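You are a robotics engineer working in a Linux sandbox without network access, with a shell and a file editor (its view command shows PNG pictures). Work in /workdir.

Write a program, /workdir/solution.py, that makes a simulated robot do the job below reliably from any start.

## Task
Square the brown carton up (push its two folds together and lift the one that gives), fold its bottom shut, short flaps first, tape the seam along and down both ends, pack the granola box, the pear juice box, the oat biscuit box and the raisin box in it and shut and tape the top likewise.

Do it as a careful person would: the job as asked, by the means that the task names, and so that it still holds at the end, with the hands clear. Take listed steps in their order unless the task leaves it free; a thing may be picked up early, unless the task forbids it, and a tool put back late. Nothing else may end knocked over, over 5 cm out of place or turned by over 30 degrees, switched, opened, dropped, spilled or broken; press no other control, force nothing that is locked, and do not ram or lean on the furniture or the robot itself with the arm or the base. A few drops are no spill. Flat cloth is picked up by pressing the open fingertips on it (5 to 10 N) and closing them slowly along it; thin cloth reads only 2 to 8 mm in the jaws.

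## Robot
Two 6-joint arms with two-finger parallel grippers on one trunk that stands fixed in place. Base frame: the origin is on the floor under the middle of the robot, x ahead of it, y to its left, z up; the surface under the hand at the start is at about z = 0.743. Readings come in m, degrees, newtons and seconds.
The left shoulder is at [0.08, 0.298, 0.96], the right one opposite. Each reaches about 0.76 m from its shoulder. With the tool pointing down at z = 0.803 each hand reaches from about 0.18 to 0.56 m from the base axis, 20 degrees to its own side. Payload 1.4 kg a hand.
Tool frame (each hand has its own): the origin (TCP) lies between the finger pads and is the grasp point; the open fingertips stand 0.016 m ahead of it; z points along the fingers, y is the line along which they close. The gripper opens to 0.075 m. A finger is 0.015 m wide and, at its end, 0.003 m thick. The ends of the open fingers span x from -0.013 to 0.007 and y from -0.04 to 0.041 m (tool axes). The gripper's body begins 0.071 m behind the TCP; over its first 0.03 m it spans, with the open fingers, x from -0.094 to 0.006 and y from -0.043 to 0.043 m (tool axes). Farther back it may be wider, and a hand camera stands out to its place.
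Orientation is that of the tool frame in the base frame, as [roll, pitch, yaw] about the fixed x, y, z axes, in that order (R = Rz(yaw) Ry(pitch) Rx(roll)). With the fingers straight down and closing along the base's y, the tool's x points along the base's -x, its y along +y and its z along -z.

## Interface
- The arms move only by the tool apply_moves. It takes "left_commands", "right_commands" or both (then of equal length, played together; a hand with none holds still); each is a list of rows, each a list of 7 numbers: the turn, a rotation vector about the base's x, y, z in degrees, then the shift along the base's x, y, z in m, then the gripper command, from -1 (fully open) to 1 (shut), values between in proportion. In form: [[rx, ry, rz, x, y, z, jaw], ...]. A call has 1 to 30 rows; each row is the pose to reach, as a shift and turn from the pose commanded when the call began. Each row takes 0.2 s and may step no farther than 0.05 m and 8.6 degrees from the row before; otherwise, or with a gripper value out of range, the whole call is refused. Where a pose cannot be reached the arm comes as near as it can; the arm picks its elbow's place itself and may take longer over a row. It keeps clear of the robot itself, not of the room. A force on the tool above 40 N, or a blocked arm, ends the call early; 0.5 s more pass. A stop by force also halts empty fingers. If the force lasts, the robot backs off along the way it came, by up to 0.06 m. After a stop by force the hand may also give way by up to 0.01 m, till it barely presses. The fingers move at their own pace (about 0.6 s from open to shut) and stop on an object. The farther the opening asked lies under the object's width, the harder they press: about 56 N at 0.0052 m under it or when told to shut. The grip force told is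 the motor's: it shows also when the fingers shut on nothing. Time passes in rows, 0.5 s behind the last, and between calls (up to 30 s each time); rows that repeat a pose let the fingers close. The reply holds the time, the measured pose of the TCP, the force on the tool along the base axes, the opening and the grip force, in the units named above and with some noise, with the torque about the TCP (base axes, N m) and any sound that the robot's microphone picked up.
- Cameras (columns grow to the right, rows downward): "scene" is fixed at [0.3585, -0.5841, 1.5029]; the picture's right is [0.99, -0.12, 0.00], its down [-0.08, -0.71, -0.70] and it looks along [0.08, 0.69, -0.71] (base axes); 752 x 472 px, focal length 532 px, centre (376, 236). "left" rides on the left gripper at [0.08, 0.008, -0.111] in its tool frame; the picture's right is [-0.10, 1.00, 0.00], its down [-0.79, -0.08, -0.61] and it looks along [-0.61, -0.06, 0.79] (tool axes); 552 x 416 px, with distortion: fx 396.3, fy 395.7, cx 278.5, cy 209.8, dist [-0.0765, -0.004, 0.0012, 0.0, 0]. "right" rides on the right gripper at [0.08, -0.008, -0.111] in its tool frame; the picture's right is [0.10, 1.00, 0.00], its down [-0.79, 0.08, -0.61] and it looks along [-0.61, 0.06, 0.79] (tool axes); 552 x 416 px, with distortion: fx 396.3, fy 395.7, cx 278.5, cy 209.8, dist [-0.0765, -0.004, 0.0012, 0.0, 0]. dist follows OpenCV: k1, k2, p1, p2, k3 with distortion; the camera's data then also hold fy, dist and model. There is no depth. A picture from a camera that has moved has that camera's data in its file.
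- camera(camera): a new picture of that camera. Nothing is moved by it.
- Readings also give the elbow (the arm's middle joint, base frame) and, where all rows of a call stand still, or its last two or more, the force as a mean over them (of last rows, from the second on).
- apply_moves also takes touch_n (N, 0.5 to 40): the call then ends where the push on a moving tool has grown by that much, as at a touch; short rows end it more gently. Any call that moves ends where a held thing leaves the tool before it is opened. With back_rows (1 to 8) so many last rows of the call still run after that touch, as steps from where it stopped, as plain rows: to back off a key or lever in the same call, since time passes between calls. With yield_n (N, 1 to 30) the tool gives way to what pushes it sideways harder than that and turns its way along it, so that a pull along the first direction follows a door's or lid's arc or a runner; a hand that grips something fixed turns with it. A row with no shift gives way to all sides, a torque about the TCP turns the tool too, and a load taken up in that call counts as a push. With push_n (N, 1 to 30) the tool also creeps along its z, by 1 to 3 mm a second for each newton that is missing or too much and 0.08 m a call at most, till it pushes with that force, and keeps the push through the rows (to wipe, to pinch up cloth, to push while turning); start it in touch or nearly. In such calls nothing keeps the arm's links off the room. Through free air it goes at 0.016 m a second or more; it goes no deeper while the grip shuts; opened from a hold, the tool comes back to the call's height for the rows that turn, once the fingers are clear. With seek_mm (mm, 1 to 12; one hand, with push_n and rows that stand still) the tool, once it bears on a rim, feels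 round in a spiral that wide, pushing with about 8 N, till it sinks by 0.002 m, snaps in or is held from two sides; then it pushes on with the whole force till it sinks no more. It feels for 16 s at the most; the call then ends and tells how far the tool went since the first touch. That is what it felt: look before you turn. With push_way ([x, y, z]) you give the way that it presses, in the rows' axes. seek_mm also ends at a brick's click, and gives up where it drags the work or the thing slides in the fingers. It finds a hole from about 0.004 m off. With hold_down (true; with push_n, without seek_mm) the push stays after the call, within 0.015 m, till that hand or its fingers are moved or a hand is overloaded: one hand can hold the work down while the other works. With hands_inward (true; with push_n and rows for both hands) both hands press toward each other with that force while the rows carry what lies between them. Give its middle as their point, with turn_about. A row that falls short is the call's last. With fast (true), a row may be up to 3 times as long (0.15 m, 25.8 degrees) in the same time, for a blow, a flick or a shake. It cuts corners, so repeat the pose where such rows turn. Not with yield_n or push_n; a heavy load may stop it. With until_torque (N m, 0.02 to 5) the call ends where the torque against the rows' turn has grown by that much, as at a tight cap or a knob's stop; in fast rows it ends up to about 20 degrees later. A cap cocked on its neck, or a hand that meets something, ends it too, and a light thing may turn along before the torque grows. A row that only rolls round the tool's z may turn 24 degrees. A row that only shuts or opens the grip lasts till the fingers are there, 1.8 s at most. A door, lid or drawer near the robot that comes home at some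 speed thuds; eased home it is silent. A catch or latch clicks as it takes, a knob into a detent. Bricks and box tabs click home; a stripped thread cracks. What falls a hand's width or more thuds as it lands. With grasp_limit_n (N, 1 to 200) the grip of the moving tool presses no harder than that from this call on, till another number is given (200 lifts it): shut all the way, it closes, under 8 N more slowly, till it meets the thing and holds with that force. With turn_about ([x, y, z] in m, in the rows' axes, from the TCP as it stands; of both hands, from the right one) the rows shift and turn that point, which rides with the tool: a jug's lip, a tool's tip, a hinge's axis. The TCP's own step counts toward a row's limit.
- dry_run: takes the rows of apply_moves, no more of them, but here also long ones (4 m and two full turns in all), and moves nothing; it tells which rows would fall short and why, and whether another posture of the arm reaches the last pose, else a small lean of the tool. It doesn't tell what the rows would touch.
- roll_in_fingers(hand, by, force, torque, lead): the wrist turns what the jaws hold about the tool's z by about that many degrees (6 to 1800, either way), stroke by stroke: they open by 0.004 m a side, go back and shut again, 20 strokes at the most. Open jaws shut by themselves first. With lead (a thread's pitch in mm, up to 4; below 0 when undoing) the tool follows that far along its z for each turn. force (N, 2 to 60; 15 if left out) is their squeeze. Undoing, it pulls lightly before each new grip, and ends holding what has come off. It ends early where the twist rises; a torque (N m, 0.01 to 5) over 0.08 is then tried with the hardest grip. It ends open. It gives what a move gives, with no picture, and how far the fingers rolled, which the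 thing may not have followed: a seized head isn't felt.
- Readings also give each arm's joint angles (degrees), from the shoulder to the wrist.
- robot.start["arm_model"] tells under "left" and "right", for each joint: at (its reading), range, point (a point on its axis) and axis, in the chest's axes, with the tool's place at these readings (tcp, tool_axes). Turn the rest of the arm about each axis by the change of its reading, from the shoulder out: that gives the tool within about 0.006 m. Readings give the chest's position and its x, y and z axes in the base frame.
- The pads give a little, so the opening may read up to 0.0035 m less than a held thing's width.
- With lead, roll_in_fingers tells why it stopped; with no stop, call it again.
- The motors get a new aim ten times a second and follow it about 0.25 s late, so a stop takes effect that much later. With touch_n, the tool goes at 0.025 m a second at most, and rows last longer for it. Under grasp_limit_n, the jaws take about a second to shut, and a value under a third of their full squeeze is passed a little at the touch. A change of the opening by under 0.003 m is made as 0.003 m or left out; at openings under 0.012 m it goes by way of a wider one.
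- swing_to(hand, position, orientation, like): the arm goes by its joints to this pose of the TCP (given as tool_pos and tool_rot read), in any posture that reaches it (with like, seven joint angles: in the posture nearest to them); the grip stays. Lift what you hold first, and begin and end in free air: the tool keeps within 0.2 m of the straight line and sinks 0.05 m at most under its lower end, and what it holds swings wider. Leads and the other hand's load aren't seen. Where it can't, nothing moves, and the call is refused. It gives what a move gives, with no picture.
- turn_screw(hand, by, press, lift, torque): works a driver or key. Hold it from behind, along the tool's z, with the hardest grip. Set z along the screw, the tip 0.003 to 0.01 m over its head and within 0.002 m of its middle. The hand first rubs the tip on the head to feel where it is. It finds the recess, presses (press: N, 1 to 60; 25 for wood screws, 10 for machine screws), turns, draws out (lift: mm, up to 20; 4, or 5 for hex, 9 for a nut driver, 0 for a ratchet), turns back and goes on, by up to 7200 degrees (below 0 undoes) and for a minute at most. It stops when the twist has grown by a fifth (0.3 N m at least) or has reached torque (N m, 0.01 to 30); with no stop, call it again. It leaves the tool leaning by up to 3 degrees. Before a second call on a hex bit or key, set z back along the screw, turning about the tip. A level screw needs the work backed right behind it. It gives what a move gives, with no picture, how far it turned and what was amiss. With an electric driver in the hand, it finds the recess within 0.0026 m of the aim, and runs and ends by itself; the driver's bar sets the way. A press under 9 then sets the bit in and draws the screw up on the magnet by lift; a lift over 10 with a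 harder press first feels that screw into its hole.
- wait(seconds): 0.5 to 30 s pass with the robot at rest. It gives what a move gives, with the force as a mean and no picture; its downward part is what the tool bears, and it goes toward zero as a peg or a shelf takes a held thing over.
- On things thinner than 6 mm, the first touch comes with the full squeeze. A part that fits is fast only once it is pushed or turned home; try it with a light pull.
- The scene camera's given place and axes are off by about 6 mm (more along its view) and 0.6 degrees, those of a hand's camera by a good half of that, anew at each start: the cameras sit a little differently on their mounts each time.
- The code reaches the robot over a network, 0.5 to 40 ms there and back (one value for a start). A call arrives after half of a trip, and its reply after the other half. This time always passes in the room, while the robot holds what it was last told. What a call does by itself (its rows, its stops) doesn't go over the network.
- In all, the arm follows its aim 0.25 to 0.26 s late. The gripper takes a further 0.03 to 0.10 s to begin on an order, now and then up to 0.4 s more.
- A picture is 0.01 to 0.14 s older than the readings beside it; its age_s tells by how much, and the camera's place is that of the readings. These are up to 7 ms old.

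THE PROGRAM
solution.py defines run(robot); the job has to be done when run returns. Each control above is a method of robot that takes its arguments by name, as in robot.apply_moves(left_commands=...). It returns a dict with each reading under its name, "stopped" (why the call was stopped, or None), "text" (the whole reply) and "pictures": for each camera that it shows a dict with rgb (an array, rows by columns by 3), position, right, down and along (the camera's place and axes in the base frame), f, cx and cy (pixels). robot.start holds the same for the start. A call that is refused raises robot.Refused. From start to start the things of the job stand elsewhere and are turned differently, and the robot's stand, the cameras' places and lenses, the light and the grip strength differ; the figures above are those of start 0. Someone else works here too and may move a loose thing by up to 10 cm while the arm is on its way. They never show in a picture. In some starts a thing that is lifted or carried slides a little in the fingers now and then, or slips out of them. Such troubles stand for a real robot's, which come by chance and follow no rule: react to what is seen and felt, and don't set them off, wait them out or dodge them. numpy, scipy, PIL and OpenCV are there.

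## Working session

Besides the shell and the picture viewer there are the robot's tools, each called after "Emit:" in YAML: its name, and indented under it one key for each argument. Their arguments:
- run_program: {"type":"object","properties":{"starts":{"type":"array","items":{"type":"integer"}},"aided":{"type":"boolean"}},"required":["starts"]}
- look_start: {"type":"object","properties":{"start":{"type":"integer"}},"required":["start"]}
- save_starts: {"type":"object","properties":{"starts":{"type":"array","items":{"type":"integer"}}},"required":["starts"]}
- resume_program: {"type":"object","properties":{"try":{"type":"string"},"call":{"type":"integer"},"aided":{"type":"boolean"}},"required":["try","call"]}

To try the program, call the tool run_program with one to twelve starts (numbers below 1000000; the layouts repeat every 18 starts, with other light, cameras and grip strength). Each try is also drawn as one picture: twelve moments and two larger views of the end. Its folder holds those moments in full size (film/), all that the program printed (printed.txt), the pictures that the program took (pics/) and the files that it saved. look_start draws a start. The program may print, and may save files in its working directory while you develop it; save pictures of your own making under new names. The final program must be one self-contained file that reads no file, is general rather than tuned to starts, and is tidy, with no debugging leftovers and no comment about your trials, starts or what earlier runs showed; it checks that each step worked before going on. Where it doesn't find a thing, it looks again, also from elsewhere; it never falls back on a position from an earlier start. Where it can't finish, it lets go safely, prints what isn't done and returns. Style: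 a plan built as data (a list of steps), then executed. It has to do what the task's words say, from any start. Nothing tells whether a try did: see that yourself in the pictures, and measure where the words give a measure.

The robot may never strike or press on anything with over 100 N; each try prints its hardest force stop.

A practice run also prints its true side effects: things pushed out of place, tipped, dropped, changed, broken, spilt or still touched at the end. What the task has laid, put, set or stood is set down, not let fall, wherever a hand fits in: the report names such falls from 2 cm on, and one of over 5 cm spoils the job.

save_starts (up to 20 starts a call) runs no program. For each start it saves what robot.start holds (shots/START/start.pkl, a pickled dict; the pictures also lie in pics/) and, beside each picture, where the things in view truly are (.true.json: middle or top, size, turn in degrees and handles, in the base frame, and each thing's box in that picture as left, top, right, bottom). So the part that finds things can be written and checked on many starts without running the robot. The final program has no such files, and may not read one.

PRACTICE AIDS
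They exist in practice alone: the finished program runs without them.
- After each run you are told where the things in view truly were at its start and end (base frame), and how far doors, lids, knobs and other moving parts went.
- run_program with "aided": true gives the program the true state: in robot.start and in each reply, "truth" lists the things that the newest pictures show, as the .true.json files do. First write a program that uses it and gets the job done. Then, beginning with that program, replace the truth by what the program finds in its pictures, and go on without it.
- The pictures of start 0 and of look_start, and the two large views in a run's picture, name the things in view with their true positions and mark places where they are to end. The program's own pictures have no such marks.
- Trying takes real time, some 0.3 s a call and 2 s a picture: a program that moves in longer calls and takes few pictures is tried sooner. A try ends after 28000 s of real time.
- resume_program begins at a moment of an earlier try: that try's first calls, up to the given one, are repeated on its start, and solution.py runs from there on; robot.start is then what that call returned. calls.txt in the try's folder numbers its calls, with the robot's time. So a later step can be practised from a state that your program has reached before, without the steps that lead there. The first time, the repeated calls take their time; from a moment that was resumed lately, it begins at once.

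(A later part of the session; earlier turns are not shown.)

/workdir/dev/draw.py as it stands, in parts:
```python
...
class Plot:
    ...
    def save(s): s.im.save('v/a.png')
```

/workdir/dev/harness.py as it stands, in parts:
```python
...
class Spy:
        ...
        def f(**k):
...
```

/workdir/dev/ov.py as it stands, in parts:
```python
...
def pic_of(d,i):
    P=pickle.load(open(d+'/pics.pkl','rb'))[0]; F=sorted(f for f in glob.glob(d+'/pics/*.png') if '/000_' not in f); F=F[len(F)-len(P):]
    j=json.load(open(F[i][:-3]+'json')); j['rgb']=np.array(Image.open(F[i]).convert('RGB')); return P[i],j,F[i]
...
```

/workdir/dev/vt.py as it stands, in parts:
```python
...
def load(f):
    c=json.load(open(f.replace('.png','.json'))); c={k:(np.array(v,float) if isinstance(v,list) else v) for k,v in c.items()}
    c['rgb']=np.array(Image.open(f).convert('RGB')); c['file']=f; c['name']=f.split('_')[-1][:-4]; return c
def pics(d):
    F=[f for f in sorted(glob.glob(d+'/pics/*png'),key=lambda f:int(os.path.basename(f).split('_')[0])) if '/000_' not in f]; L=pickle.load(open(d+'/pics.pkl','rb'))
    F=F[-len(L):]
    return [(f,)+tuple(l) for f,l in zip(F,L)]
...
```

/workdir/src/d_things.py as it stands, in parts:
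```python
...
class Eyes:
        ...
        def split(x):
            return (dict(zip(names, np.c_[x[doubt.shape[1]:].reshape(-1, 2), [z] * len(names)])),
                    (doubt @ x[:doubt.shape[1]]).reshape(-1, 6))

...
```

```bash
cd /workdir && for n in 0 1 2 17; do echo "## $n"; grep -v "lag\|locate\|spot" runs/075_start$n/out.txt | sed '/mark stand/q' | head -24 | cut -c1-170; done
```

```text
## 0
== mark survey 16.9 cpu 6
gran -3,-3,0 | pear -2,-2,-0 | oat  -3,-3,1 | rais -3,-2,-1 | z 2 {'left': array([-0.5,  0.3, -2.8]), 'right': array([-1.6, -0.9, -0.6])}
   peek#14 t=17 | err [-4. -4.  0.] 0 wall 2.0 
  > choose_station (0.41 -0.03 20) -> (0.42 -0.20 0) spare 0.030
  > plan_shift (0.41 -0.03 20) -> (0.42 -0.20 0)
   see#17 t=47 [ 0.427 -0.186] yaw -0 skew -88 n0 f0 l0 r0 sup 0.79/112 | err [-5. -3.  0.] -0 wall 2.0 
   see#20 t=90 [ 0.423 -0.031] yaw -0 skew 0 n-2 f-1 l-1 r-1 sup 0.60/170 | err [-3. -3.  2.] -0 wall 90.0 
== mark square 89.8 cpu 7
  > choose_station (0.42 -0.03 -0) -> (0.42 -0.03 -0) spare 0.026
   !! 104.8 apply_moves ['the right forearm leant on something, up to 7 N']
   see#23 t=112 [ 0.395 -0.031] yaw 4 skew -6 n2 f-0 l-2 r3 sup 0.58/175 | err [-1. -4.  2.] -1 wall 83.3 
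== mark stand 112.2 cpu 7
## 1
== mark survey 18.9 cpu 6
gran -5,-4,0 | pear -5,-1,0 | oat  -4,-3,-1 | rais -13,10,90 | tape 0,2,1 | z 1 {'left': array([-0.8,  3.1,  0.4]), 'right': array([-0.6,  1.9,  3.1])}
   peek#14 t=19 | err [-8. -3. -1.] 0 wall 2.0 
  > choose_station (0.46 -0.19 -34) -> (0.39 -0.16 0) spare 0.015
  > pick_up granola box (0.38 0.07 20) off 0.000 dip 90
  > put_down (0.45 0.40 -16)
  > plan_shift (0.46 -0.19 -34) -> (0.39 -0.16 0)
   see#19 t=70 [ 0.376 -0.15 ] yaw -6 skew -88 n0 f0 l0 r0 sup 0.77/102 | err [-7. -2. -1.] -0 wall 2.0 
  > plan_shift (0.38 -0.15 -6) -> (0.39 -0.16 0)
   see#22 t=93 [ 0.394 -0.149] yaw 1 skew -88 n0 f0 l0 r0 sup 0.79/105 | err [-7. -3. -1.] -0 wall 2.0 
   see#25 t=137 [ 0.39  -0.007] yaw 2 skew -0 n-2 f-1 l-2 r2 sup 0.57/141 | err [-6. -3.  1.] 0 wall 90.1 
== mark square 136.8 cpu 8
  > choose_station (0.39 -0.01 2) -> (0.39 -0.01 2) spare 0.027
   !! 148.3 apply_moves ['right hand out of reach, approached as far as the arm can: row 8 (row 8: the arm would meet the other arm; short by 0.007 m and 4.0 degrees)']
stand it up, bottom uppermost: the arms stopped short: a pose was out of reach
   see#28 t=158 [ 0.325 -0.124] yaw 14 skew -7 n5 f-4 l-1 r6 sup 0.53/105 | err [ -1. -16.   5.] 0 wall 71.4 bb=-4
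  > choose_station (0.33 -0.12 14) -> (0.45 -0.11 0) spare 0.021
  > plan_shift (0.33 -0.12 14) -> (0.45 -0.11 0)
   see#31 t=177 [ 0.337 -0.129] yaw 6 skew -13 n9 f-5 l-1 r11 sup 0.54/99 | err [ -4. -16.   6.] -0 wall 67.0 bb=-4
  > plan_shift (0.34 -0.13 6) -> (0.45 -0.11 0)
   see#34 t=196 [ 0.335 -0.116] yaw 6 skew -22 n4 f-5 l-0 r4 sup 0.61/116 | err [-6. -2.  1.] 0 wall 67.0 bb=-4
  > plan_shift (0.34 -0.12 6) -> (0.45 -0.11 0)
   see#37 t=217 [ 0.335 -0.115] yaw 6 skew -23 n2 f-5 l-0 r2 sup 0.64/123 | err [-6. -2.  1.] 0 wall 67.0 bb=-4
  > plan_shift (0.34 -0.12 6) -> (0.45 -0.11 0)
## 2
== mark survey 17.4 cpu 6
gran -1,1,1 | pear -3,2,1 | oat  -1,3,2 | rais -0,4,-2 | tape 8,4,1 | z -1 {'left': array([-0.7,  5.6, -1.2]), 'right': array([-0.9, -3.1, -0.3])}
   peek#14 t=17 | err [ 1.  0. -3.] 1 wall 2.0 
  > choose_station (0.45 -0.24 -13) -> (0.45 -0.24 -13) spare 0.019
  > pick_up granola box (0.47 0.09 46) off 0.000 dip 80
square the carton up: the granola box has been moved
   see#19 t=38 [ 0.452 -0.236] yaw -13 skew -88 n0 f0 l0 r0 sup 0.77/92 | err [ 1. -0. -3.] 1 wall 2.0 
  > choose_station (0.45 -0.24 -13) -> (0.45 -0.24 -13) spare 0.019
  > pick_up granola box (0.47 0.06 48) off 0.000 dip 80
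  > put_down (0.57 0.30 -0)
  > pick_up oat biscuit box (0.63 0.03 23) off 0.000 dip 45
  > put_down (0.40 0.32 4)
   see#26 t=130 [ 0.47 -0.07] yaw -7 skew -1 n-2 f-1 l0 r-1 sup 0.61/164 | err [-3. -1. -1.] 1 wall 89.7 
== mark square 130.0 cpu 9
  > choose_station (0.47 -0.07 -7) -> (0.45 -0.07 0) spare 0.025
  > plan_shift (0.47 -0.07 -7) -> (0.45 -0.07 0)
   see#29 t=145 [ 0.469 -0.067] yaw -4 skew -0 n-3 f-1 l0 r-1 sup 0.57/149 | err [-2.  1. -1.] 1 wall 89.8 
  > plan_shift (0.47 -0.07 -4) -> (0.45 -0.07 0)
   see#32 t=161 [ 0.468 -0.068] yaw -4 skew -3 n-3 f-2 l-0 r-2 sup 0.59/146 | err [-3. -1. -1.] 1 wall 87.2 
  > plan_shift (0.47 -0.07 -4) -> (0.45 -0.07 0)
   see#35 t=175 [ 0.468 -0.066] yaw -4 skew -4 n-3 f-2 l-0 r-1 sup 0.59/144 | err [-3. -0. -1.] 1 wall 86.4 
  > plan_shift (0.47 -0.07 -4) -> (0.45 -0.07 0)
   see#38 t=190 [ 0.468 -0.066] yaw -4 skew -6 n-3 f-2 l-0 r-1 sup 0.61/149 | err [-3. -0. -1.] 1 wall 84.4 
  > plan_shift (0.47 -0.07 -4) -> (0.45 -0.07 0)
## 17
== mark survey 19.2 cpu 6
gran -2,-1,-0 | pear -0,1,-0 | oat  0,-0,-1 | rais -1,1,-1 | tape 10,0,1 | z -2 {'left': array([-1.2,  1. , -0.2]), 'right': array([0.6, 2.4, 1.4])}
   peek#14 t=19 | err [-1. -1. -3.] 0 wall 2.0 
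  > choose_station (0.48 -0.17 21) -> (0.45 -0.20 0) spare 0.019
  > pick_up oat biscuit box (0.49 0.12 18) off 0.000 dip 90
  > put_down (0.50 0.37 10)
  > plan_shift (0.48 -0.17 21) -> (0.45 -0.20 0)
   see#19 t=68 [ 0.43  -0.174] yaw 5 skew -88 n0 f0 l0 r0 sup 0.80/124 | err [-2. -1. -3.] -0 wall 2.0 
  > plan_shift (0.43 -0.17 5) -> (0.45 -0.20 0)
   see#22 t=92 [ 0.448 -0.185] yaw -1 skew -88 n0 f0 l0 r0 sup 0.79/121 | err [-1. -1. -3.] 0 wall 2.0 
   see#25 t=134 [ 0.449 -0.04 ] yaw 1 skew 0 n-3 f-0 l-1 r1 sup 0.59/156 | err [-2. -1. -1.] 0 wall 90.4 
== mark square 133.8 cpu 8
  > choose_station (0.45 -0.04 1) -> (0.45 -0.04 1) spare 0.019
   see#28 t=155 [ 0.415 -0.037] yaw 4 skew 0 n1 f0 l-1 r1 sup 0.52/153 | err [ 0.  3. -2.] 0 wall 90.5 
== mark stand 155.4 cpu 8
```

```bash
cd /workdir
for n in 0 17; do echo "## $n"; sed -n '/mark stand/,$p' runs/075_start$n/out.txt | head -42 | cut -c1-170; done; grep -B3 -A0 "see#19\|see#22" runs/075_start17/out.txt | cut -c1-100
```

```text
## 0
== mark stand 112.2 cpu 7
  > choose_station (0.39 -0.03 4) -> (0.39 -0.03 4) spare 0.054
   peek#25 t=120 | err [0. 1. 2.] -3 wall 81.3 lb=11
       [17.1  4.  67.3] l at [-38. 112.  68.] miss [-5. -5.  1.] F [ 2.4 -6.  -3.4] | r at [ -35. -120.   -2.] miss [-2.  5. -0.] F [ 1.5  4.1 -1.8]
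   peek#27 t=122 | err [-10.  21.   2.] -20 wall 61.0 lb=3
       [36.9  4.  70.3] l at [-54. 115.  52.] miss [-10.  -4.  -8.] F [ 2.  -4.  -2.9] | r at [-44. -99.  -2.] miss [-2.  6. -1.] F [ 0.2  1.7 -0. ]
   peek#29 t=123 | err [-6. 38.  2.] -22 wall 49.3 lb=3
       [58.   4.  73.9] l at [-53. 116.  33.] miss [-11.   2. -13.] F [ 3.4 -5.6 -5.4] | r at [-38. -82.  -2.] miss [-0.  5. -1.] F [-0.4  0.6  0.4]
   peek#31 t=129 | err [-20.  13.   1.] -11 wall 63.0 rb=6
       [19.5  4.  67.4] l at [-56. 132.   2.] miss [-4. -8.  5.] F [ 2.4 -5.7 -2.7] | r at [-55. -89.  67.] miss [-4.  6.  1.] F [ 1.3  3.4 -2. ]
   peek#33 t=130 | err [-20.  14.   2.] -11 wall 58.4 rb=3
       [26.9  4.2 74.8] l at [-55. 134.   2.] miss [-3. -7.  4.] F [ 2.4 -5.  -2.6] | r at [-54. -85.  52.] miss [-5. -1. -6.] F [ 2.9  5.8 -4.9]
   peek#35 t=131 | err [-15.  12.   2.] -13 wall 49.3 rb=4
       [35.8  4.  78. ] l at [-48. 133.   2.] miss [-2. -6.  3.] F [ 2.1 -4.8 -2.4] | r at [-46. -74.  52.] miss [-4. -2. -7.] F [ 2.5  5.6 -5. ]
   peek#37 t=132 | err [-8.  3.  2.] -17 wall 43.6 rb=3
       [44.6  4.  75.1] l at [-41. 123.   2.] miss [-1. -6.  4.] F [ 1.7 -3.9 -2.2] | r at [-36. -70.  52.] miss [-1. -1. -1.] F [ 2.6  5.3 -5.8]
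   peek#39 t=135 | err [-18.  17.   2.] -10 wall 67.8 
   peek#41 t=139 | err [ 3. 42.  2.] -25 wall 23.1 ft=-2 lb=2
       [] l at [-29. 101.  24.] miss [  4. -14.  37.] F [  9.8 -11.2 -16.5] | r at [-41. -46. -43.] miss [-18. -14. -29.] F [-0.7 -0.9  2.4]
   peek#44 t=146 | err [-136.   27.   64.] 87 wall 56.1 
   peek#47 t=154 | err [104.  55.  65.] 87 wall 56.1 
fold the short bottom flaps: the carton does not look as expected
   peek#50 t=164 | err [104.  55.  65.] 87 wall 56.1 
recover: the carton does not look as expected
   peek#53 t=175 | err [104.  55.  65.] 87 wall 56.1 
recover: the carton does not look as expected
   peek#56 t=185 | err [104.  55.  65.] 87 wall 56.1 
recover: the carton does not look as expected
GAVE UP (Failed) at shorts
== mark end 185.2 cpu 23
## 17
== mark stand 155.4 cpu 8
  > choose_station (0.42 -0.04 4) -> (0.42 -0.04 4) spare 0.049
   peek#30 t=163 | err [-0.  2. -2.] -1 wall 83.8 lb=12
       [12.6  4.  67.9] l at [-37. 114.  65.] miss [-4. -4.  2.] F [ 2.5 -6.7 -2.8] | r at [ -38. -120.   -8.] miss [-5.  4. -2.] F [ 2.1  4.9 -1.7]
   peek#32 t=165 | err [-3.  4. -2.] -1 wall 83.7 lb=15
       [16.5  5.  69.3] l at [-33. 110.  61.] miss [2. 3. 2.] F [ 4.2 -9.9 -6.3] | r at [ -37. -120.   -7.] miss [-2.  1. -2.] F [ 1.1  4.  -1. ]
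   peek#34 t=166 | err [-4.  6. -2.] -2 wall 84.2 lb=20
       [21.1  5.9 74.5] l at [-36. 106.  54.] miss [ 1.  6. -4.] F [  3.3 -10.2  -5.8] | r at [ -37. -120.   -8.] miss [-0. -0. -3.] F [0.3 4.5 0.1]
   peek#36 t=167 | err [-5.  8. -2.] -2 wall 84.9 bt=2 lb=26
       [26.3  6.6 79.9] l at [-36. 101.  51.] miss [ 1.  9. -8.] F [  2.7 -10.4  -5.9] | r at [ -37. -120.   -9.] miss [ 1. -3. -4.] F [-0.5  5.   1. ]
   peek#38 t=168 | err [-7. 11. -2.] -3 wall 85.9 bt=2 lb=31
       [30.7  7.5 80. ] l at [-38.  96.  49.] miss [  1.  12. -10.] F [  3.9 -12.5  -8.2] | r at [ -36. -121.  -10.] miss [ 3. -6. -4.] F [-0.2  6.5  0.6]
   peek#40 t=170 | err [-8. 13. -2.] -4 wall 87.1 bt=2 lb=42
       [38.4  7.5 80. ] l at [-40.  87.  44.] miss [  0.  10. -11.] F [  3.  -11.3  -7.8] | r at [ -35. -123.  -10.] miss [  5. -11.  -5.] F [ 0.2  8.1 -0.2]
   peek#42 t=175 | err [-22.   0.  -2.] -9 wall 77.9 fb=-2 lb=18 rb=12
       [15.3  4.  68.3] l at [-56. 124.  -2.] miss [-1. -4.  4.] F [ 2.9 -7.6 -2.9] | r at [ -58. -106.   64.] miss [-3.  4.  1.] F [ 1.2  4.2 -2. ]
   peek#44 t=177 | err [-28.   1.  -2.] -12 wall 71.9 bb=-2 fb=-4 lb=18 rb=12
       [21.4  4.5 67.3] l at [-62. 125.  -2.] miss [-1. -4.  3.] F [ 2.2 -6.  -2.2] | r at [-59. -98.  62.] miss [ 2. -3.  5.] F [ 2.4  6.4 -5.1]
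   peek#46 t=178 | err [-30.   0.  -2.] -12 wall 70.2 bb=-3 fb=-4 lb=18 rb=14
       [24.4  5.7 67.8] l at [-63. 126.  -2.] miss [ 0. -3.  3.] F [ 2.  -6.3 -2. ] | r at [-58. -95.  58.] miss [ 6. -5.  6.] F [ 2.3  7.3 -6.3]
   peek#48 t=179 | err [-32.  -0.  -2.] -12 wall 69.4 bb=-3 bt=2 fb=-5 lb=18 rb=15
       [26.5  7.2 67.7] l at [-64. 126.  -2.] miss [ 1. -3.  3.] F [ 1.5 -6.7 -1.5] | r at [-57. -92.  58.] miss [ 8. -7.  7.] F [ 2.3  8.6 -7.3]
   peek#50 t=180 | err [-32.  -0.  -2.] -12 wall 69.1 bb=-4 bt=2 fb=-5 lb=18 rb=16
       [27.9  8.8 67.4] l at [-64. 125.  -2.] miss [ 1. -3.  3.] F [ 1.6 -7.8 -1.7] | r at [-57. -91.  57.] miss [ 8. -8.  8.] F [ 3.1 10.6 -9.3]
   peek#52 t=181 | err [-32.  -0.  -2.] -13 wall 68.5 bb=-4 bt=2 fb=-5 lb=18 rb=17
       [30.  10.3 66.7] l at [-65. 125.  -2.] miss [ 1. -3.  4.] F [ 1.6 -8.9 -1.6] | r at [-56. -88.  57.] miss [ 9. -7.  8.] F [  2.7  11.2 -10.4]
   peek#54 t=182 | err [-33.  -0.  -2.] -13 wall 68.0 bb=-6 bt=2 fb=-5 lb=18 rb=19
       [32.4 11.  66.2] l at [-65. 125.  -2.] miss [ 1. -3.  4.] F [ 1.6 -9.7 -1.6] | r at [-56. -86.  55.] miss [10. -6.  9.] F [  2.8  12.  -11.8]
   peek#56 t=183 | err [-33.  -0.  -2.] -13 wall 67.9 bb=-6 bt=2 fb=-5 lb=18 rb=21
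       [34.  11.  65.9] l at [-65. 125.  -2.] miss [ 1. -3.  4.] F [ 1.5 -9.7 -1.5] | r at [-56. -84.  54.] miss [10. -6. 10.] F [  3.5  12.8 -13.3]
   peek#58 t=184 | err [-33.  -0.  -2.] -13 wall 67.7 bb=-7 bt=2 fb=-5 lb=18 rb=22
       [35.1 11.  65.5] l at [-65. 125.  -2.] miss [ 1. -3.  4.] F [ 1.6 -9.6 -1.6] | r at [-55. -83.  53.] miss [11. -6. 11.] F [  3.4  12.5 -13.5]
   peek#60 t=185 | err [-33.   0.  -2.] -13 wall 67.4 bb=-7 bt=2 fb=-5 ft=-2 lb=18 rb=22
       [35.7 11.  64.8] l at [-65. 126.  -2.] miss [ 1. -3.  3.] F [ 1.1 -8.8 -1.3] | r at [-55. -82.  53.] miss [12. -6. 12.] F [  3.6  12.6 -14.1]
   peek#62 t=186 | err [-34.   0.  -2.] -13 wall 67.2 bb=-8 bt=2 fb=-5 ft=-2 lb=18 rb=23
       [36.2 11.  64.5] l at [-65. 126.  -2.] miss [ 1. -3.  3.] F [ 0.8 -8.4 -0.9] | r at [-55. -82.  52.] miss [12. -6. 12.] F [  3.   11.6 -13.4]
   peek#64 t=187 | err [-34.   0.  -2.] -13 wall 66.9 bb=-8 bt=2 fb=-5 ft=-2 lb=18 rb=24
       [36.7 11.  63.6] l at [-65. 126.  -2.] miss [ 1. -3.  3.] F [ 0.9 -8.4 -1. ] | r at [-55. -81.  52.] miss [12. -5. 13.] F [  2.7  11.2 -13.3]
   peek#66 t=188 | err [-34.   0.  -2.] -14 wall 66.8 bb=-8 bt=2 fb=-5 ft=-2 lb=18 rb=24
       [36.9 11.  62.9] l at [-66. 126.  -2.] miss [ 1. -3.  3.] F [ 0.9 -8.3 -1. ] | r at [-55. -81.  52.] miss [12. -5. 14.] F [  2.5  10.8 -13.2]
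   peek#68 t=189 | err [-34.   0.  -2.] -14 wall 66.8 bb=-8 bt=2 fb=-5 ft=-2 lb=18 rb=24
       [36.9 11.  62.5] l at [-66. 126.  -2.] miss [ 2. -3.  3.] F [ 1.  -8.4 -1.2] | r at [-55. -81.  52.] miss [13. -4. 14.] F [  1.2   9.1 -11.3]
  > put_down (0.50 0.37 10)
  > plan_shift (0.48 -0.17 21) -> (0.45 -0.20 0)
      lag [ 41. -13.   0.] [-17. -12.  -0.]
   see#19 t=68 [ 0.43  -0.174] yaw 5 skew -88 n0 f0 l0 r0 sup 0.80/124 | err [-2. -1. -3.] -0 wall 2
--
      lag [ 22. -14.   0.] [  5. -14.   0.]
      lag [ 6. -4.  0.] [ 4. -3.  0.]
      lag [ 3. -3.  0.] [ 3. -1.  0.]
   see#22 t=92 [ 0.448 -0.185] yaw -1 skew -88 n0 f0 l0 r0 sup 0.79/121 | err [-1. -1. -3.] 0 wall 2
```

```bash
cd /workdir && cat > pv.py <<'E'
import sys,glob
from PIL import Image,ImageDraw
# pv.py run_start cols scale i j k-l ... : pictures by their #number in out.txt
d=glob.glob('runs/%s'%sys.argv[1].replace('_','_start'))[0]; F=sorted(glob.glob(d+'/pics/*png'),key=lambda f:int(f.split('/')[-1].split('_')[0]))
import pickle; F=F[len(F)-len(pickle.load(open(d+'/pics.pkl','rb'))[0]):]
I=[i for a in sys.argv[4:] for i in range(int(a.split('-')[0]),int(a.split('-')[-1])+1)]; c=int(sys.argv[2]); s=float(sys.argv[3]); w,h=int(552*s),int(416*s)
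M=Image.new('RGB',(w*c,h*-(-len(I)//c)))
for k,i in enumerate(I):
    im=Image.open(F[i-1]).convert('RGB')
    if im.width>552: im=im.crop((63,0,689,472))
    im=im.resize((w,h),Image.LANCZOS).point(lambda x:255*(x/255)**.8); ImageDraw.Draw(im).text((2,2),'#%d %s'%(i,F[i-1].split('/')[-1]),fill='cyan'); M.paste(im,(k%c*w,k//c*h))
M.save('v/a.png')
E
python3 pv.py 075_0 3 1 21-29
```

```text
(no output)
```

View /workdir/v/a.png

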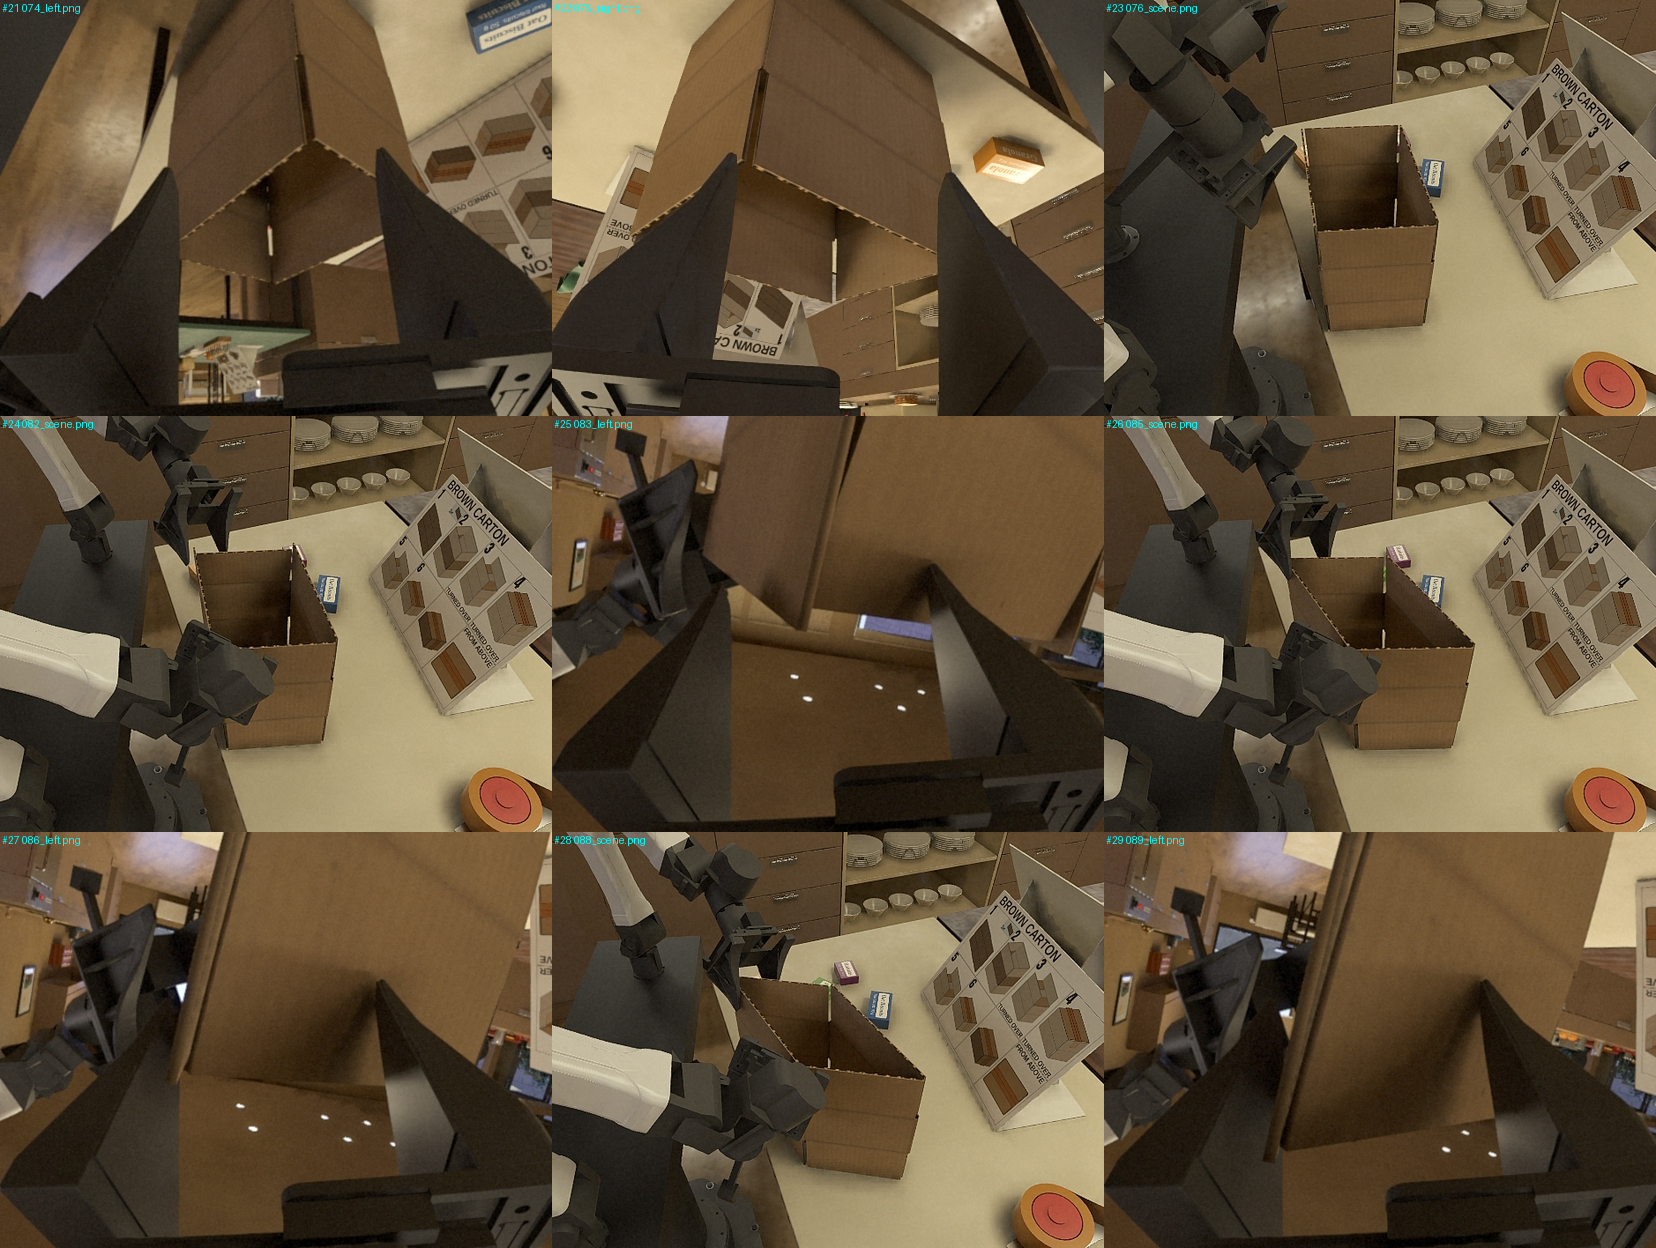

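```bash
cd /workdir && wc -l src/*.py && cat src/y_plan.py src/m_station.py
```

```text
   116 src/a_geometry.py
   344 src/b_arm.py
   193 src/c_view.py
   271 src/d_things.py
   106 src/e_carton.py
   158 src/f_bench.py
    99 src/g_shift.py
   131 src/h_square.py
   143 src/i_fold.py
   108 src/j_handle.py
   160 src/k_tape.py
    89 src/l_boxes.py
    45 src/m_station.py
   131 src/n_pack.py
    88 src/y_plan.py
  2182 total


# ---------------------------------------------------------------- the plan

ATTEMPTS = 5


def back_off(bench, hand):
    """Draw a hand out of whatever it is at, always toward more room."""
    robot = bench.robot
    obstacles = bench.surroundings(*bench.held) + (bench.carton.blocks(solid=False) if bench.carton else [])
    aims = [robot.aim(hand).shifted(ZERO)]
    ways = unit(vec(*combinations((-1, 0, 1), (-1, 0, 1), (0.1, 1))))
    for _ in range(8):
        options = aims[-1].shifted(0.025 * ways)
        spare = robot.comfort(hand, [(options, obstacles, robot.arms[OTHER[hand]].q)])
        best = np.argmax(spare + 0.01 * ways @ (UP - options.R[:, 2]) - (robot.arms[hand].joints(options)[1] < 0))
        if robot.arms[hand].joints(options[best])[1] < 0:
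            break
        aims.append(options[best])
        if spare[best] > 0.055:
            break
    robot.relax(hand)
    robot.move(step=0.012, **{hand: aims})


def recover(bench):
    """After a mishap: draw back, put down what is still held, and find what has moved."""
    for hand in SIDE:
        back_off(bench, hand)
    for name, (hand, grasp) in list(bench.held.items()):
        if sits_in_jaws(bench, hand, name):
            put_down(bench, hand, grasp, bench.things[name])
        else:
            let_go(bench, name)
            bench.search(name)
    if bench.carton:
        bench.look(flaps=() if bench.carton.tip else WALLS)


def look_round(bench):
    bench.survey()


def clear_hands(bench):
    bench.robot.travel(bench.obstacles(), FULL_OPENING, **{hand: bench.resting(hand) for hand in SIDE})


PLAN = [('look the table over', look_round),
        ('square the carton up', square_up),
        ('stand it up, bottom uppermost', stand_up),
        ('fold the short bottom flaps', fold_short_flaps),
        ('fold the long bottom flaps', fold_long_flaps),
        ('tape the bottom', tape_seam),
        ('turn the carton over', turn_over),
        *(('pack a box', pack_a_box) for _ in BOXES),
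        ('fold the short top flaps', fold_short_flaps),
        ('fold the long top flaps', fold_long_flaps),
        ('tape the top', tape_seam),
        ('put the tape gun back', put_gun_back),
        ('draw the hands clear', clear_hands)]


def works(bench, what, action):
    try:
        action(bench)
    except (Failed, bench.robot.api.Refused) as mishap:
        print(f'{what}: {mishap}')
        return False
    return True


def carry_out(bench, what, action):
    for _ in range(ATTEMPTS):
        if works(bench, what, action):
            return True
        if not any(works(bench, 'recover', recover) for _ in range(3)):
            break
    return False


def run(robot):
    bench = Bench(robot)
    for i, step in enumerate(PLAN):
        if not carry_out(bench, *step):
            works(bench, *PLAN[-1])
            print('Not done:', '; '.join(what for what, _ in PLAN[i:-1]))
            return


# ---------------------------------------------------------------- making room for a piece of work

def choose_station(bench, usual, room_for):
    """Where a piece of work is best done, and a test for whether a box hinders it there.

    usual is the (x, y, yaw) that suits the arms; room_for(bench, carton) gives the room that the work has to spare.
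    """
    carton, bare = bench.carton, bench.imagined()

    def hinders(station, spare, box):
        with_box = bench.imagined(box)
        gaps = [distance_to(box.blocks(), carton.toward(station, k, k).outline() + 0.02 * UP).min() for k in np.linspace(0, 1, 5)]
        return min(gaps) < min(0.02, gaps[0] - 0.002) or room_for(with_box, station) < min(spare - 0.001, 0.012)

    options = [(0.05 + math.hypot(x, y) + 0.003 * abs(turn),
                replace(carton, place=vec(usual[0] + x, usual[1] + y, bench.z), yaw=usual[2] + turn))
               for x, y, turn in zip(*combinations(np.arange(-3, 5) * 0.03, np.arange(-5, 7) * 0.04, range(-30, 31, 10)))]
    least, best = math.inf, None
    for cost, station in [(0.0, carton)] + sorted(options, key=lambda option: option[0]):
        if cost > least or bare.free_round(station) < (0.005 if station is carton else 0.02):
            continue
        spare = room_for(bare, station)
        cost += 10 * max(0.0, 0.016 - spare)
        if spare > 0 and cost < least:
            test = functools.partial(hinders, station, spare)
            cost += 0.07 * sum(map(test, bench.loose_boxes()))
            if cost < least:
                least, best = cost, (station, test)
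    if best is None:
        raise Failed('there is no place on the table for this work')
    return best


def bring_carton(bench, usual, room_for):
    """Bring the carton to where a piece of work can be done, and clear away the boxes that hinder it."""
    station, hinders = choose_station(bench, usual, room_for)
    for box in filter(hinders, bench.loose_boxes()):
        move_box(bench, box.name, lambda moved: not hinders(moved))
    for _ in range(5):
        if miss_between(bench.carton, station) < 0.03 and room_for(bench, bench.carton) > 0:
            return
        shift_carton(bench, station)
    raise Failed('the carton does not get to where there is room')
```

```bash
cd /workdir && cat src/h_square.py src/g_shift.py
```

```text
# ---------------------------------------------------------------- squaring the carton and turning it

PADDLE = vec(0.006, 0, 0.012)      # the narrow side of the shut fingertips
OUT_OF_SQUARE = 6


def at_folds(flat, wall, force=0.0, gap=0.0):
    """Aims at both folds of a carton that lay flat, once its right wall has risen by an angle."""
    R = Rz(flat.yaw)
    left = flat.place + R @ vec(0, 0.207 + gap, 0)
    right = flat.place + R @ vec(0, -0.037 - gap - 0.17 * cos(wall), 0.17 * sin(wall))
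    push = unit(left - right) * force
    paddle = Rx(max(-25, 8 - 0.35 * wall)) @ Ry(-0.15 * wall) @ slant(0.2 * max(0, wall - 60) - 75, 90)
    return {'left': Aim(left, R @ slant(-65, 42, -70), -push * LEVEL - 3 * UP * (gap == 0)),
            'right': Aim(right - 0.006 * UP * min(1, wall / 8), R @ paddle, push - 2 * UP * (gap + wall == 0), PADDLE)}


def spring_open(robot, stages):
    """Push the folds together and lift the right one until the carton gives."""
    robot.follow(stages(*((0, force) for force in (0, 1, 2, 3, 5, 8))), step=0.005)
    for lift, force in ((8, 30), (12, 33), (16, 36)):
        robot.follow(stages(*((lift, force - less) for less in (20, 10, 5, 2, 0))), step=0.01, rest=3)
        robot.follow(stages((lift + 4, force - 4), (lift + 8, force - 10), (lift + 14, 15), (36, 10)), step=0.012)
        if norm(robot.place('left') - robot.place('right')) < 0.408:
            return
        print('      no give at', force)
        robot.follow(stages((20, 10), (0, 8)), step=0.012)
    raise Failed('the carton does not give')


def raise_walls(bench, flat):
    """Bring the lying carton's short walls upright, with the left fingertip as a stop at its lower fold."""
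    robot, leftward = bench.robot, flat.R[:, 1]
    begin = 0 if bench.carton.flat else max(0, 80 + bench.carton.skew)
    rise = land_on_table(bench, at_folds(flat, begin, gap=0.028))

    def stages(*schedule):
        return [{hand: aim.shifted(rise[hand] * (hand == 'left' or wall == 0), aim.force)
                 for hand, aim in at_folds(flat, wall, force).items()} for wall, force in schedule]

    if begin < 25:
        spring_open(robot, stages)
    else:
        robot.follow(stages((begin, 3)), step=0.005)
    bench.carton = replace(flat.moved(0.085 * leftward), skew=10.0)
    robot.follow(stages(*((wall, 10 - 0.06 * wall) for wall in np.linspace(max(begin, 42), 100, 7))), step=0.012)
    robot.move(left=[robot.aim('left').shifted(away * leftward + up * UP) for away, up in ((0.02, 0.01), (0.05, 0.07), (0.15, 0.18))])


def set_creases(bench, flat):
    """Push the right wall well past upright and hold it there, so that it springs back to square."""
    robot, leftward = bench.robot, flat.R[:, 1]

    def paddle(wall, slide=0.025, force=ZERO):
        return replace(at_folds(flat.moved(slide * leftward), wall)['right'], force=force)

    robot.move(right=[paddle(105 + 35 * k ** 1.2, 0.04 * k - 0.015, -7 * UP) for k in np.linspace(0, 1, 5)], step=0.012, rest=25)
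    bench.carton = replace(flat.moved(0.11 * leftward), skew=0.0)
    robot.move(right=[paddle(wall) for wall in np.linspace(135, 70, 5)], step=0.02)
    robot.move(right=robot.aim('right').shifted(0.03 * UP - 0.05 * leftward))


def room_to_square(bench, flat):
    leftward = Rz(flat.yaw)[:, 1]
    stages = [at_folds(flat, 0, gap=0.028), *(at_folds(flat, wall) for wall in (0, 50, 100, 140))]
    spare = min(bench.robot.comfort(hand, [(stage[hand].shifted(0.01 * UP), bench.surroundings()) for stage in stages], 0.0)[0]
                for hand in SIDE)
    return min(spare, bench.free_round(flat.moved(0.09 * leftward), on_table=False),
               room_to_stand(bench, replace(flat.moved(0.125 * leftward), skew=0.0)))


def flattened(carton):
    """Where a lying carton would be if it fell flat."""
    return replace(carton.moved(-WIDTH / 2 * (1 + sin(carton.skew)) * carton.R[:, 1]), skew=FOLDED_FLAT)


def square_up(bench):
    if bench.carton.flat:
        bring_carton(bench, (0.45, -0.2, 0), room_to_square)
    if bench.carton.skew < -OUT_OF_SQUARE:
        flat = flattened(bench.carton)
        raise_walls(bench, flat)
        set_creases(bench, flat)
        bench.look((0.02, 6, 6, 2), [replace(bench.carton, skew=skew) for skew in (0.0, -15.0)] + [flat])
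    if bench.carton.skew < -OUT_OF_SQUARE:
        raise Failed('the carton springs back')


def flap_pinch(carton, pitch, out=0.0):
    """The right hand's aim for pinching the far long flap; its fingers are pitched as if the carton were."""
    return Aim(carton.at(WIDTH / 2, 0.06, HEIGHT / 2 + FLAP - 0.022 + out),
               Rz(carton.yaw) @ Ry(pitch) @ Rx(-30) @ Rz(-90), point=ZERO)


def raising(bench, lying):
    """The carton once it stands, and the right hand's aims: before the pinch, along the arc, down, and after it."""
    standing = replace(lying.moved(-0.03 * direction(lying.yaw)), tip=0.0)
    start, end = flap_pinch(lying, 103), flap_pinch(standing, 169)
    aims = [flap_pinch(lying, 110, 0.05).shifted(0.008 * UP)]
    for k in np.linspace(0, 1, 9):
        p = (start.p + (end.p - 0.027 * standing.R[:, 0] - start.p) * k * k) * LEVEL
        height = (end.p[2] - bench.z) * sin(70 * k) + (start.p[2] - bench.z) * cos(70 * k)
        aims.append(replace(start.toward(end, k), p=p + (bench.z + height) * UP))
    return standing, aims + [end.shifted(-0.007 * standing.R[:, 0]),
                             flap_pinch(standing, 160).shifted(standing.R @ vec(-0.027, -0.05, 0.06))]


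def room_to_stand(bench, lying):
    standing, aims = raising(bench, lying)
    return min(bench.free_round(standing),
               bench.robot.comfort('right', [(aim, bench.surroundings()) for aim in aims[::2]], 0.05)[0])


def stand_up(bench):
    """Lift the lying carton by its upper flap until it stands with that end up."""
    robot = bench.robot
    bring_carton(bench, (0.45, -0.07, 0), room_to_stand)
    standing, (before, pinch, *arc, down, after) = raising(bench, bench.carton)
    robot.travel(bench.obstacles(), 0.05, right=before)
    robot.move(right=pinch, step=0.015)
    robot.grip(right=0.0)
    if not 0.001 < robot.opening('right') < 0.01:
        raise Failed('the flap is not between the fingers')
    robot.move(right=arc, turn=5, step=0.02, rest=0)
    bench.carton = standing
    robot.move(right=down, step=0.008, rest=2)
    robot.grip(right=0.05)
    robot.move(right=after)
    bench.look()


# ---------------------------------------------------------------- moving the carton between two fingertips

ENOUGH = 0.02       # room to spare beyond which one posture is as good as another


def side_of(carton, bearing):
    """Where a fingertip meets the side of the carton that faces a bearing, and which way it pushes."""
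    height = 0.0 if carton.flat else carton.centre[2] - carton.place[2] + 0.02 * abs(cos(carton.tip))
    return (carton.place + Rz(carton.yaw) @ (direction(bearing) * carton.half_extent()) + height * UP,
            -direction(carton.yaw + bearing))


def two_tip_hold(bench, path, bearing):
    """The best way for both hands to hold the carton along a path, the left one on the side facing a bearing."""
    robot, stages, least = bench.robot, [{} for _ in path], 1.0
    swivel, dip, roll, share = combinations(range(-90, 91, 30), (25, 40, 55, 70, 85), range(-90, 91, 30), (0, 0.5, 1))
    for hand, facing in (('left', bearing), ('right', bearing + 180)):
        tests = []
        for carton, stage in zip(path, stages):
            spot, inward = side_of(carton, facing)
            azimuth = path[0].yaw + facing + 180 + swivel + share * (carton.yaw - path[0].yaw)
            other = robot.arms['left'].joints(stage['left'])[0] if stage else None
            tests.append((Aim(spot, slant(azimuth, dip, roll), inward), bench.surroundings() + carton.blocks(), other))
        ends = [(aims.shifted(0.03 * (UP - aims.force)), *rest) for aims, *rest in (tests[0], tests[-1])]
        spare = robot.comfort(hand, tests + ends, 0.0)
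        # A tip that leans into its push rises as the wrist gives, and would slip over a flat carton.
        awkward = np.abs(cos(swivel) * sin(2 * dip)) / 100 if path[0].flat else np.abs(dip - 50) / 30000
        best = np.argmax(np.minimum(spare, ENOUGH) - awkward - np.abs(swivel) / 30000)
        least = min(least, spare[best])
        for stage, (aims, *_) in zip(stages, tests):
            stage[hand] = aims[best]
    return least, stages


def miss_between(carton, goal):
    return norm((carton.place - goal.place) * LEVEL) + 0.003 * abs(carton.yaw - goal.yaw)


def plan_shift(bench, goal):
    """The path that brings the carton nearest to the goal in one hold, and the hands' aims along it."""
    start, things = bench.carton, bench.surroundings()[1:]
    spots = [replace(goal, place=goal.place + vec(x, y, 0)) for x, y in ((0, 0), (-0.06, 0), (-0.1, 0.06))]
    paths = [[start.toward(spot, shift * min(1, k * haste), turn * k ** haste) for k in np.linspace(0, 1, 5)]
             for spot in spots for shift, turn, haste in zip(*combinations((1, 0.5), (1, 0.65, 0.35, 0), (1, 2)))]
    options = []
    for path in sorted(paths, key=lambda path: miss_between(path[-1], goal)):
        gaps = [distance_to(things, carton.outline() + 0.01 * UP).min() for carton in path]
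        if (min(gaps) < min(0.008, gaps[0] - 0.003) or bench.table.distance(path[-1].place - 0.1 * UP) > -0.07
                or miss_between(path[-1], goal) > 0.9 * miss_between(start, goal)):
            continue
        for bearing in (90, 0, 180) if start.flat or start.tip != -90 else (90,):
            options.append((*two_tip_hold(bench, path, bearing), path))
            if options[-1][0] > 0.012:
                return options[-1][1:]
    if not options or max(option[0] for option in options) < 0:
        raise Failed('there is no way to slide the carton')
    return max(options, key=lambda option: option[0])[1:]


def each(stage, change):
    return {hand: change(aim) for hand, aim in stage.items()}


def land_on_table(bench, stage):
    """Bring shut fingertips down on the table; gives how far above their aims they come to rest."""
    robot = bench.robot
    robot.travel(bench.obstacles(), 0.0, **each(stage, lambda aim: aim.shifted(0.06 * UP)))
    robot.move(rest=0, **each(stage, lambda aim: aim.shifted(0.022 * UP)))
    robot.move(step=0.005, rest=2, **each(stage, lambda aim: aim.shifted(-0.006 * UP)))
    return {hand: (robot.place(hand) - aim.p) * UP for hand, aim in stage.items()}


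def shift_carton(bench, goal):
    """Slide and turn the carton on the table, as far toward the goal as one hold allows."""
    robot, carton = bench.robot, bench.carton
    stages, path = plan_shift(bench, replace(carton, place=goal.place, yaw=goal.yaw))
    beside = each(stages[0], lambda aim: aim.shifted(-0.028 * aim.force))
    if carton.flat:
        rise = land_on_table(bench, beside)
        stages = [{hand: aim.shifted(rise[hand], aim.force) for hand, aim in stage.items()} for stage in stages]
    else:
        robot.travel(bench.obstacles(), 0.0, **beside)
    squeeze, press = (7, 3 * UP) if carton.flat else (6 if carton.based else 3.5, ZERO)
    held = [each(stage, lambda aim: replace(aim, force=squeeze * aim.force - press)) for stage in stages]
    robot.follow([each(stages[0], lambda aim: replace(aim, force=-press)), held[0]], step=0.005)
    ends = {hand: robot.place(hand) + held[-1][hand].p - held[0][hand].p for hand in SIDE}
    bench.carton = path[-1]
    robot.follow(held[1:], step=0.014)
    for _ in range(3):
        lag = {hand: (ends[hand] - robot.place(hand)) * LEVEL for hand in SIDE}
        print('      lag', *[(v * 1000).round() for v in lag.values()])
        if not 0.004 < max(map(norm, lag.values())) < 0.04:
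            break
        robot.move(step=0.008, **{hand: robot.aim(hand).shifted(lag[hand], robot.aim(hand).force) for hand in SIDE})
    robot.move(step=0.012, **each(stages[-1], lambda aim: aim.shifted(-0.03 * aim.force)))
    robot.move(rest=0, **each(stages[-1], lambda aim: aim.shifted(0.03 * (UP - aim.force))))
    bench.look()
```

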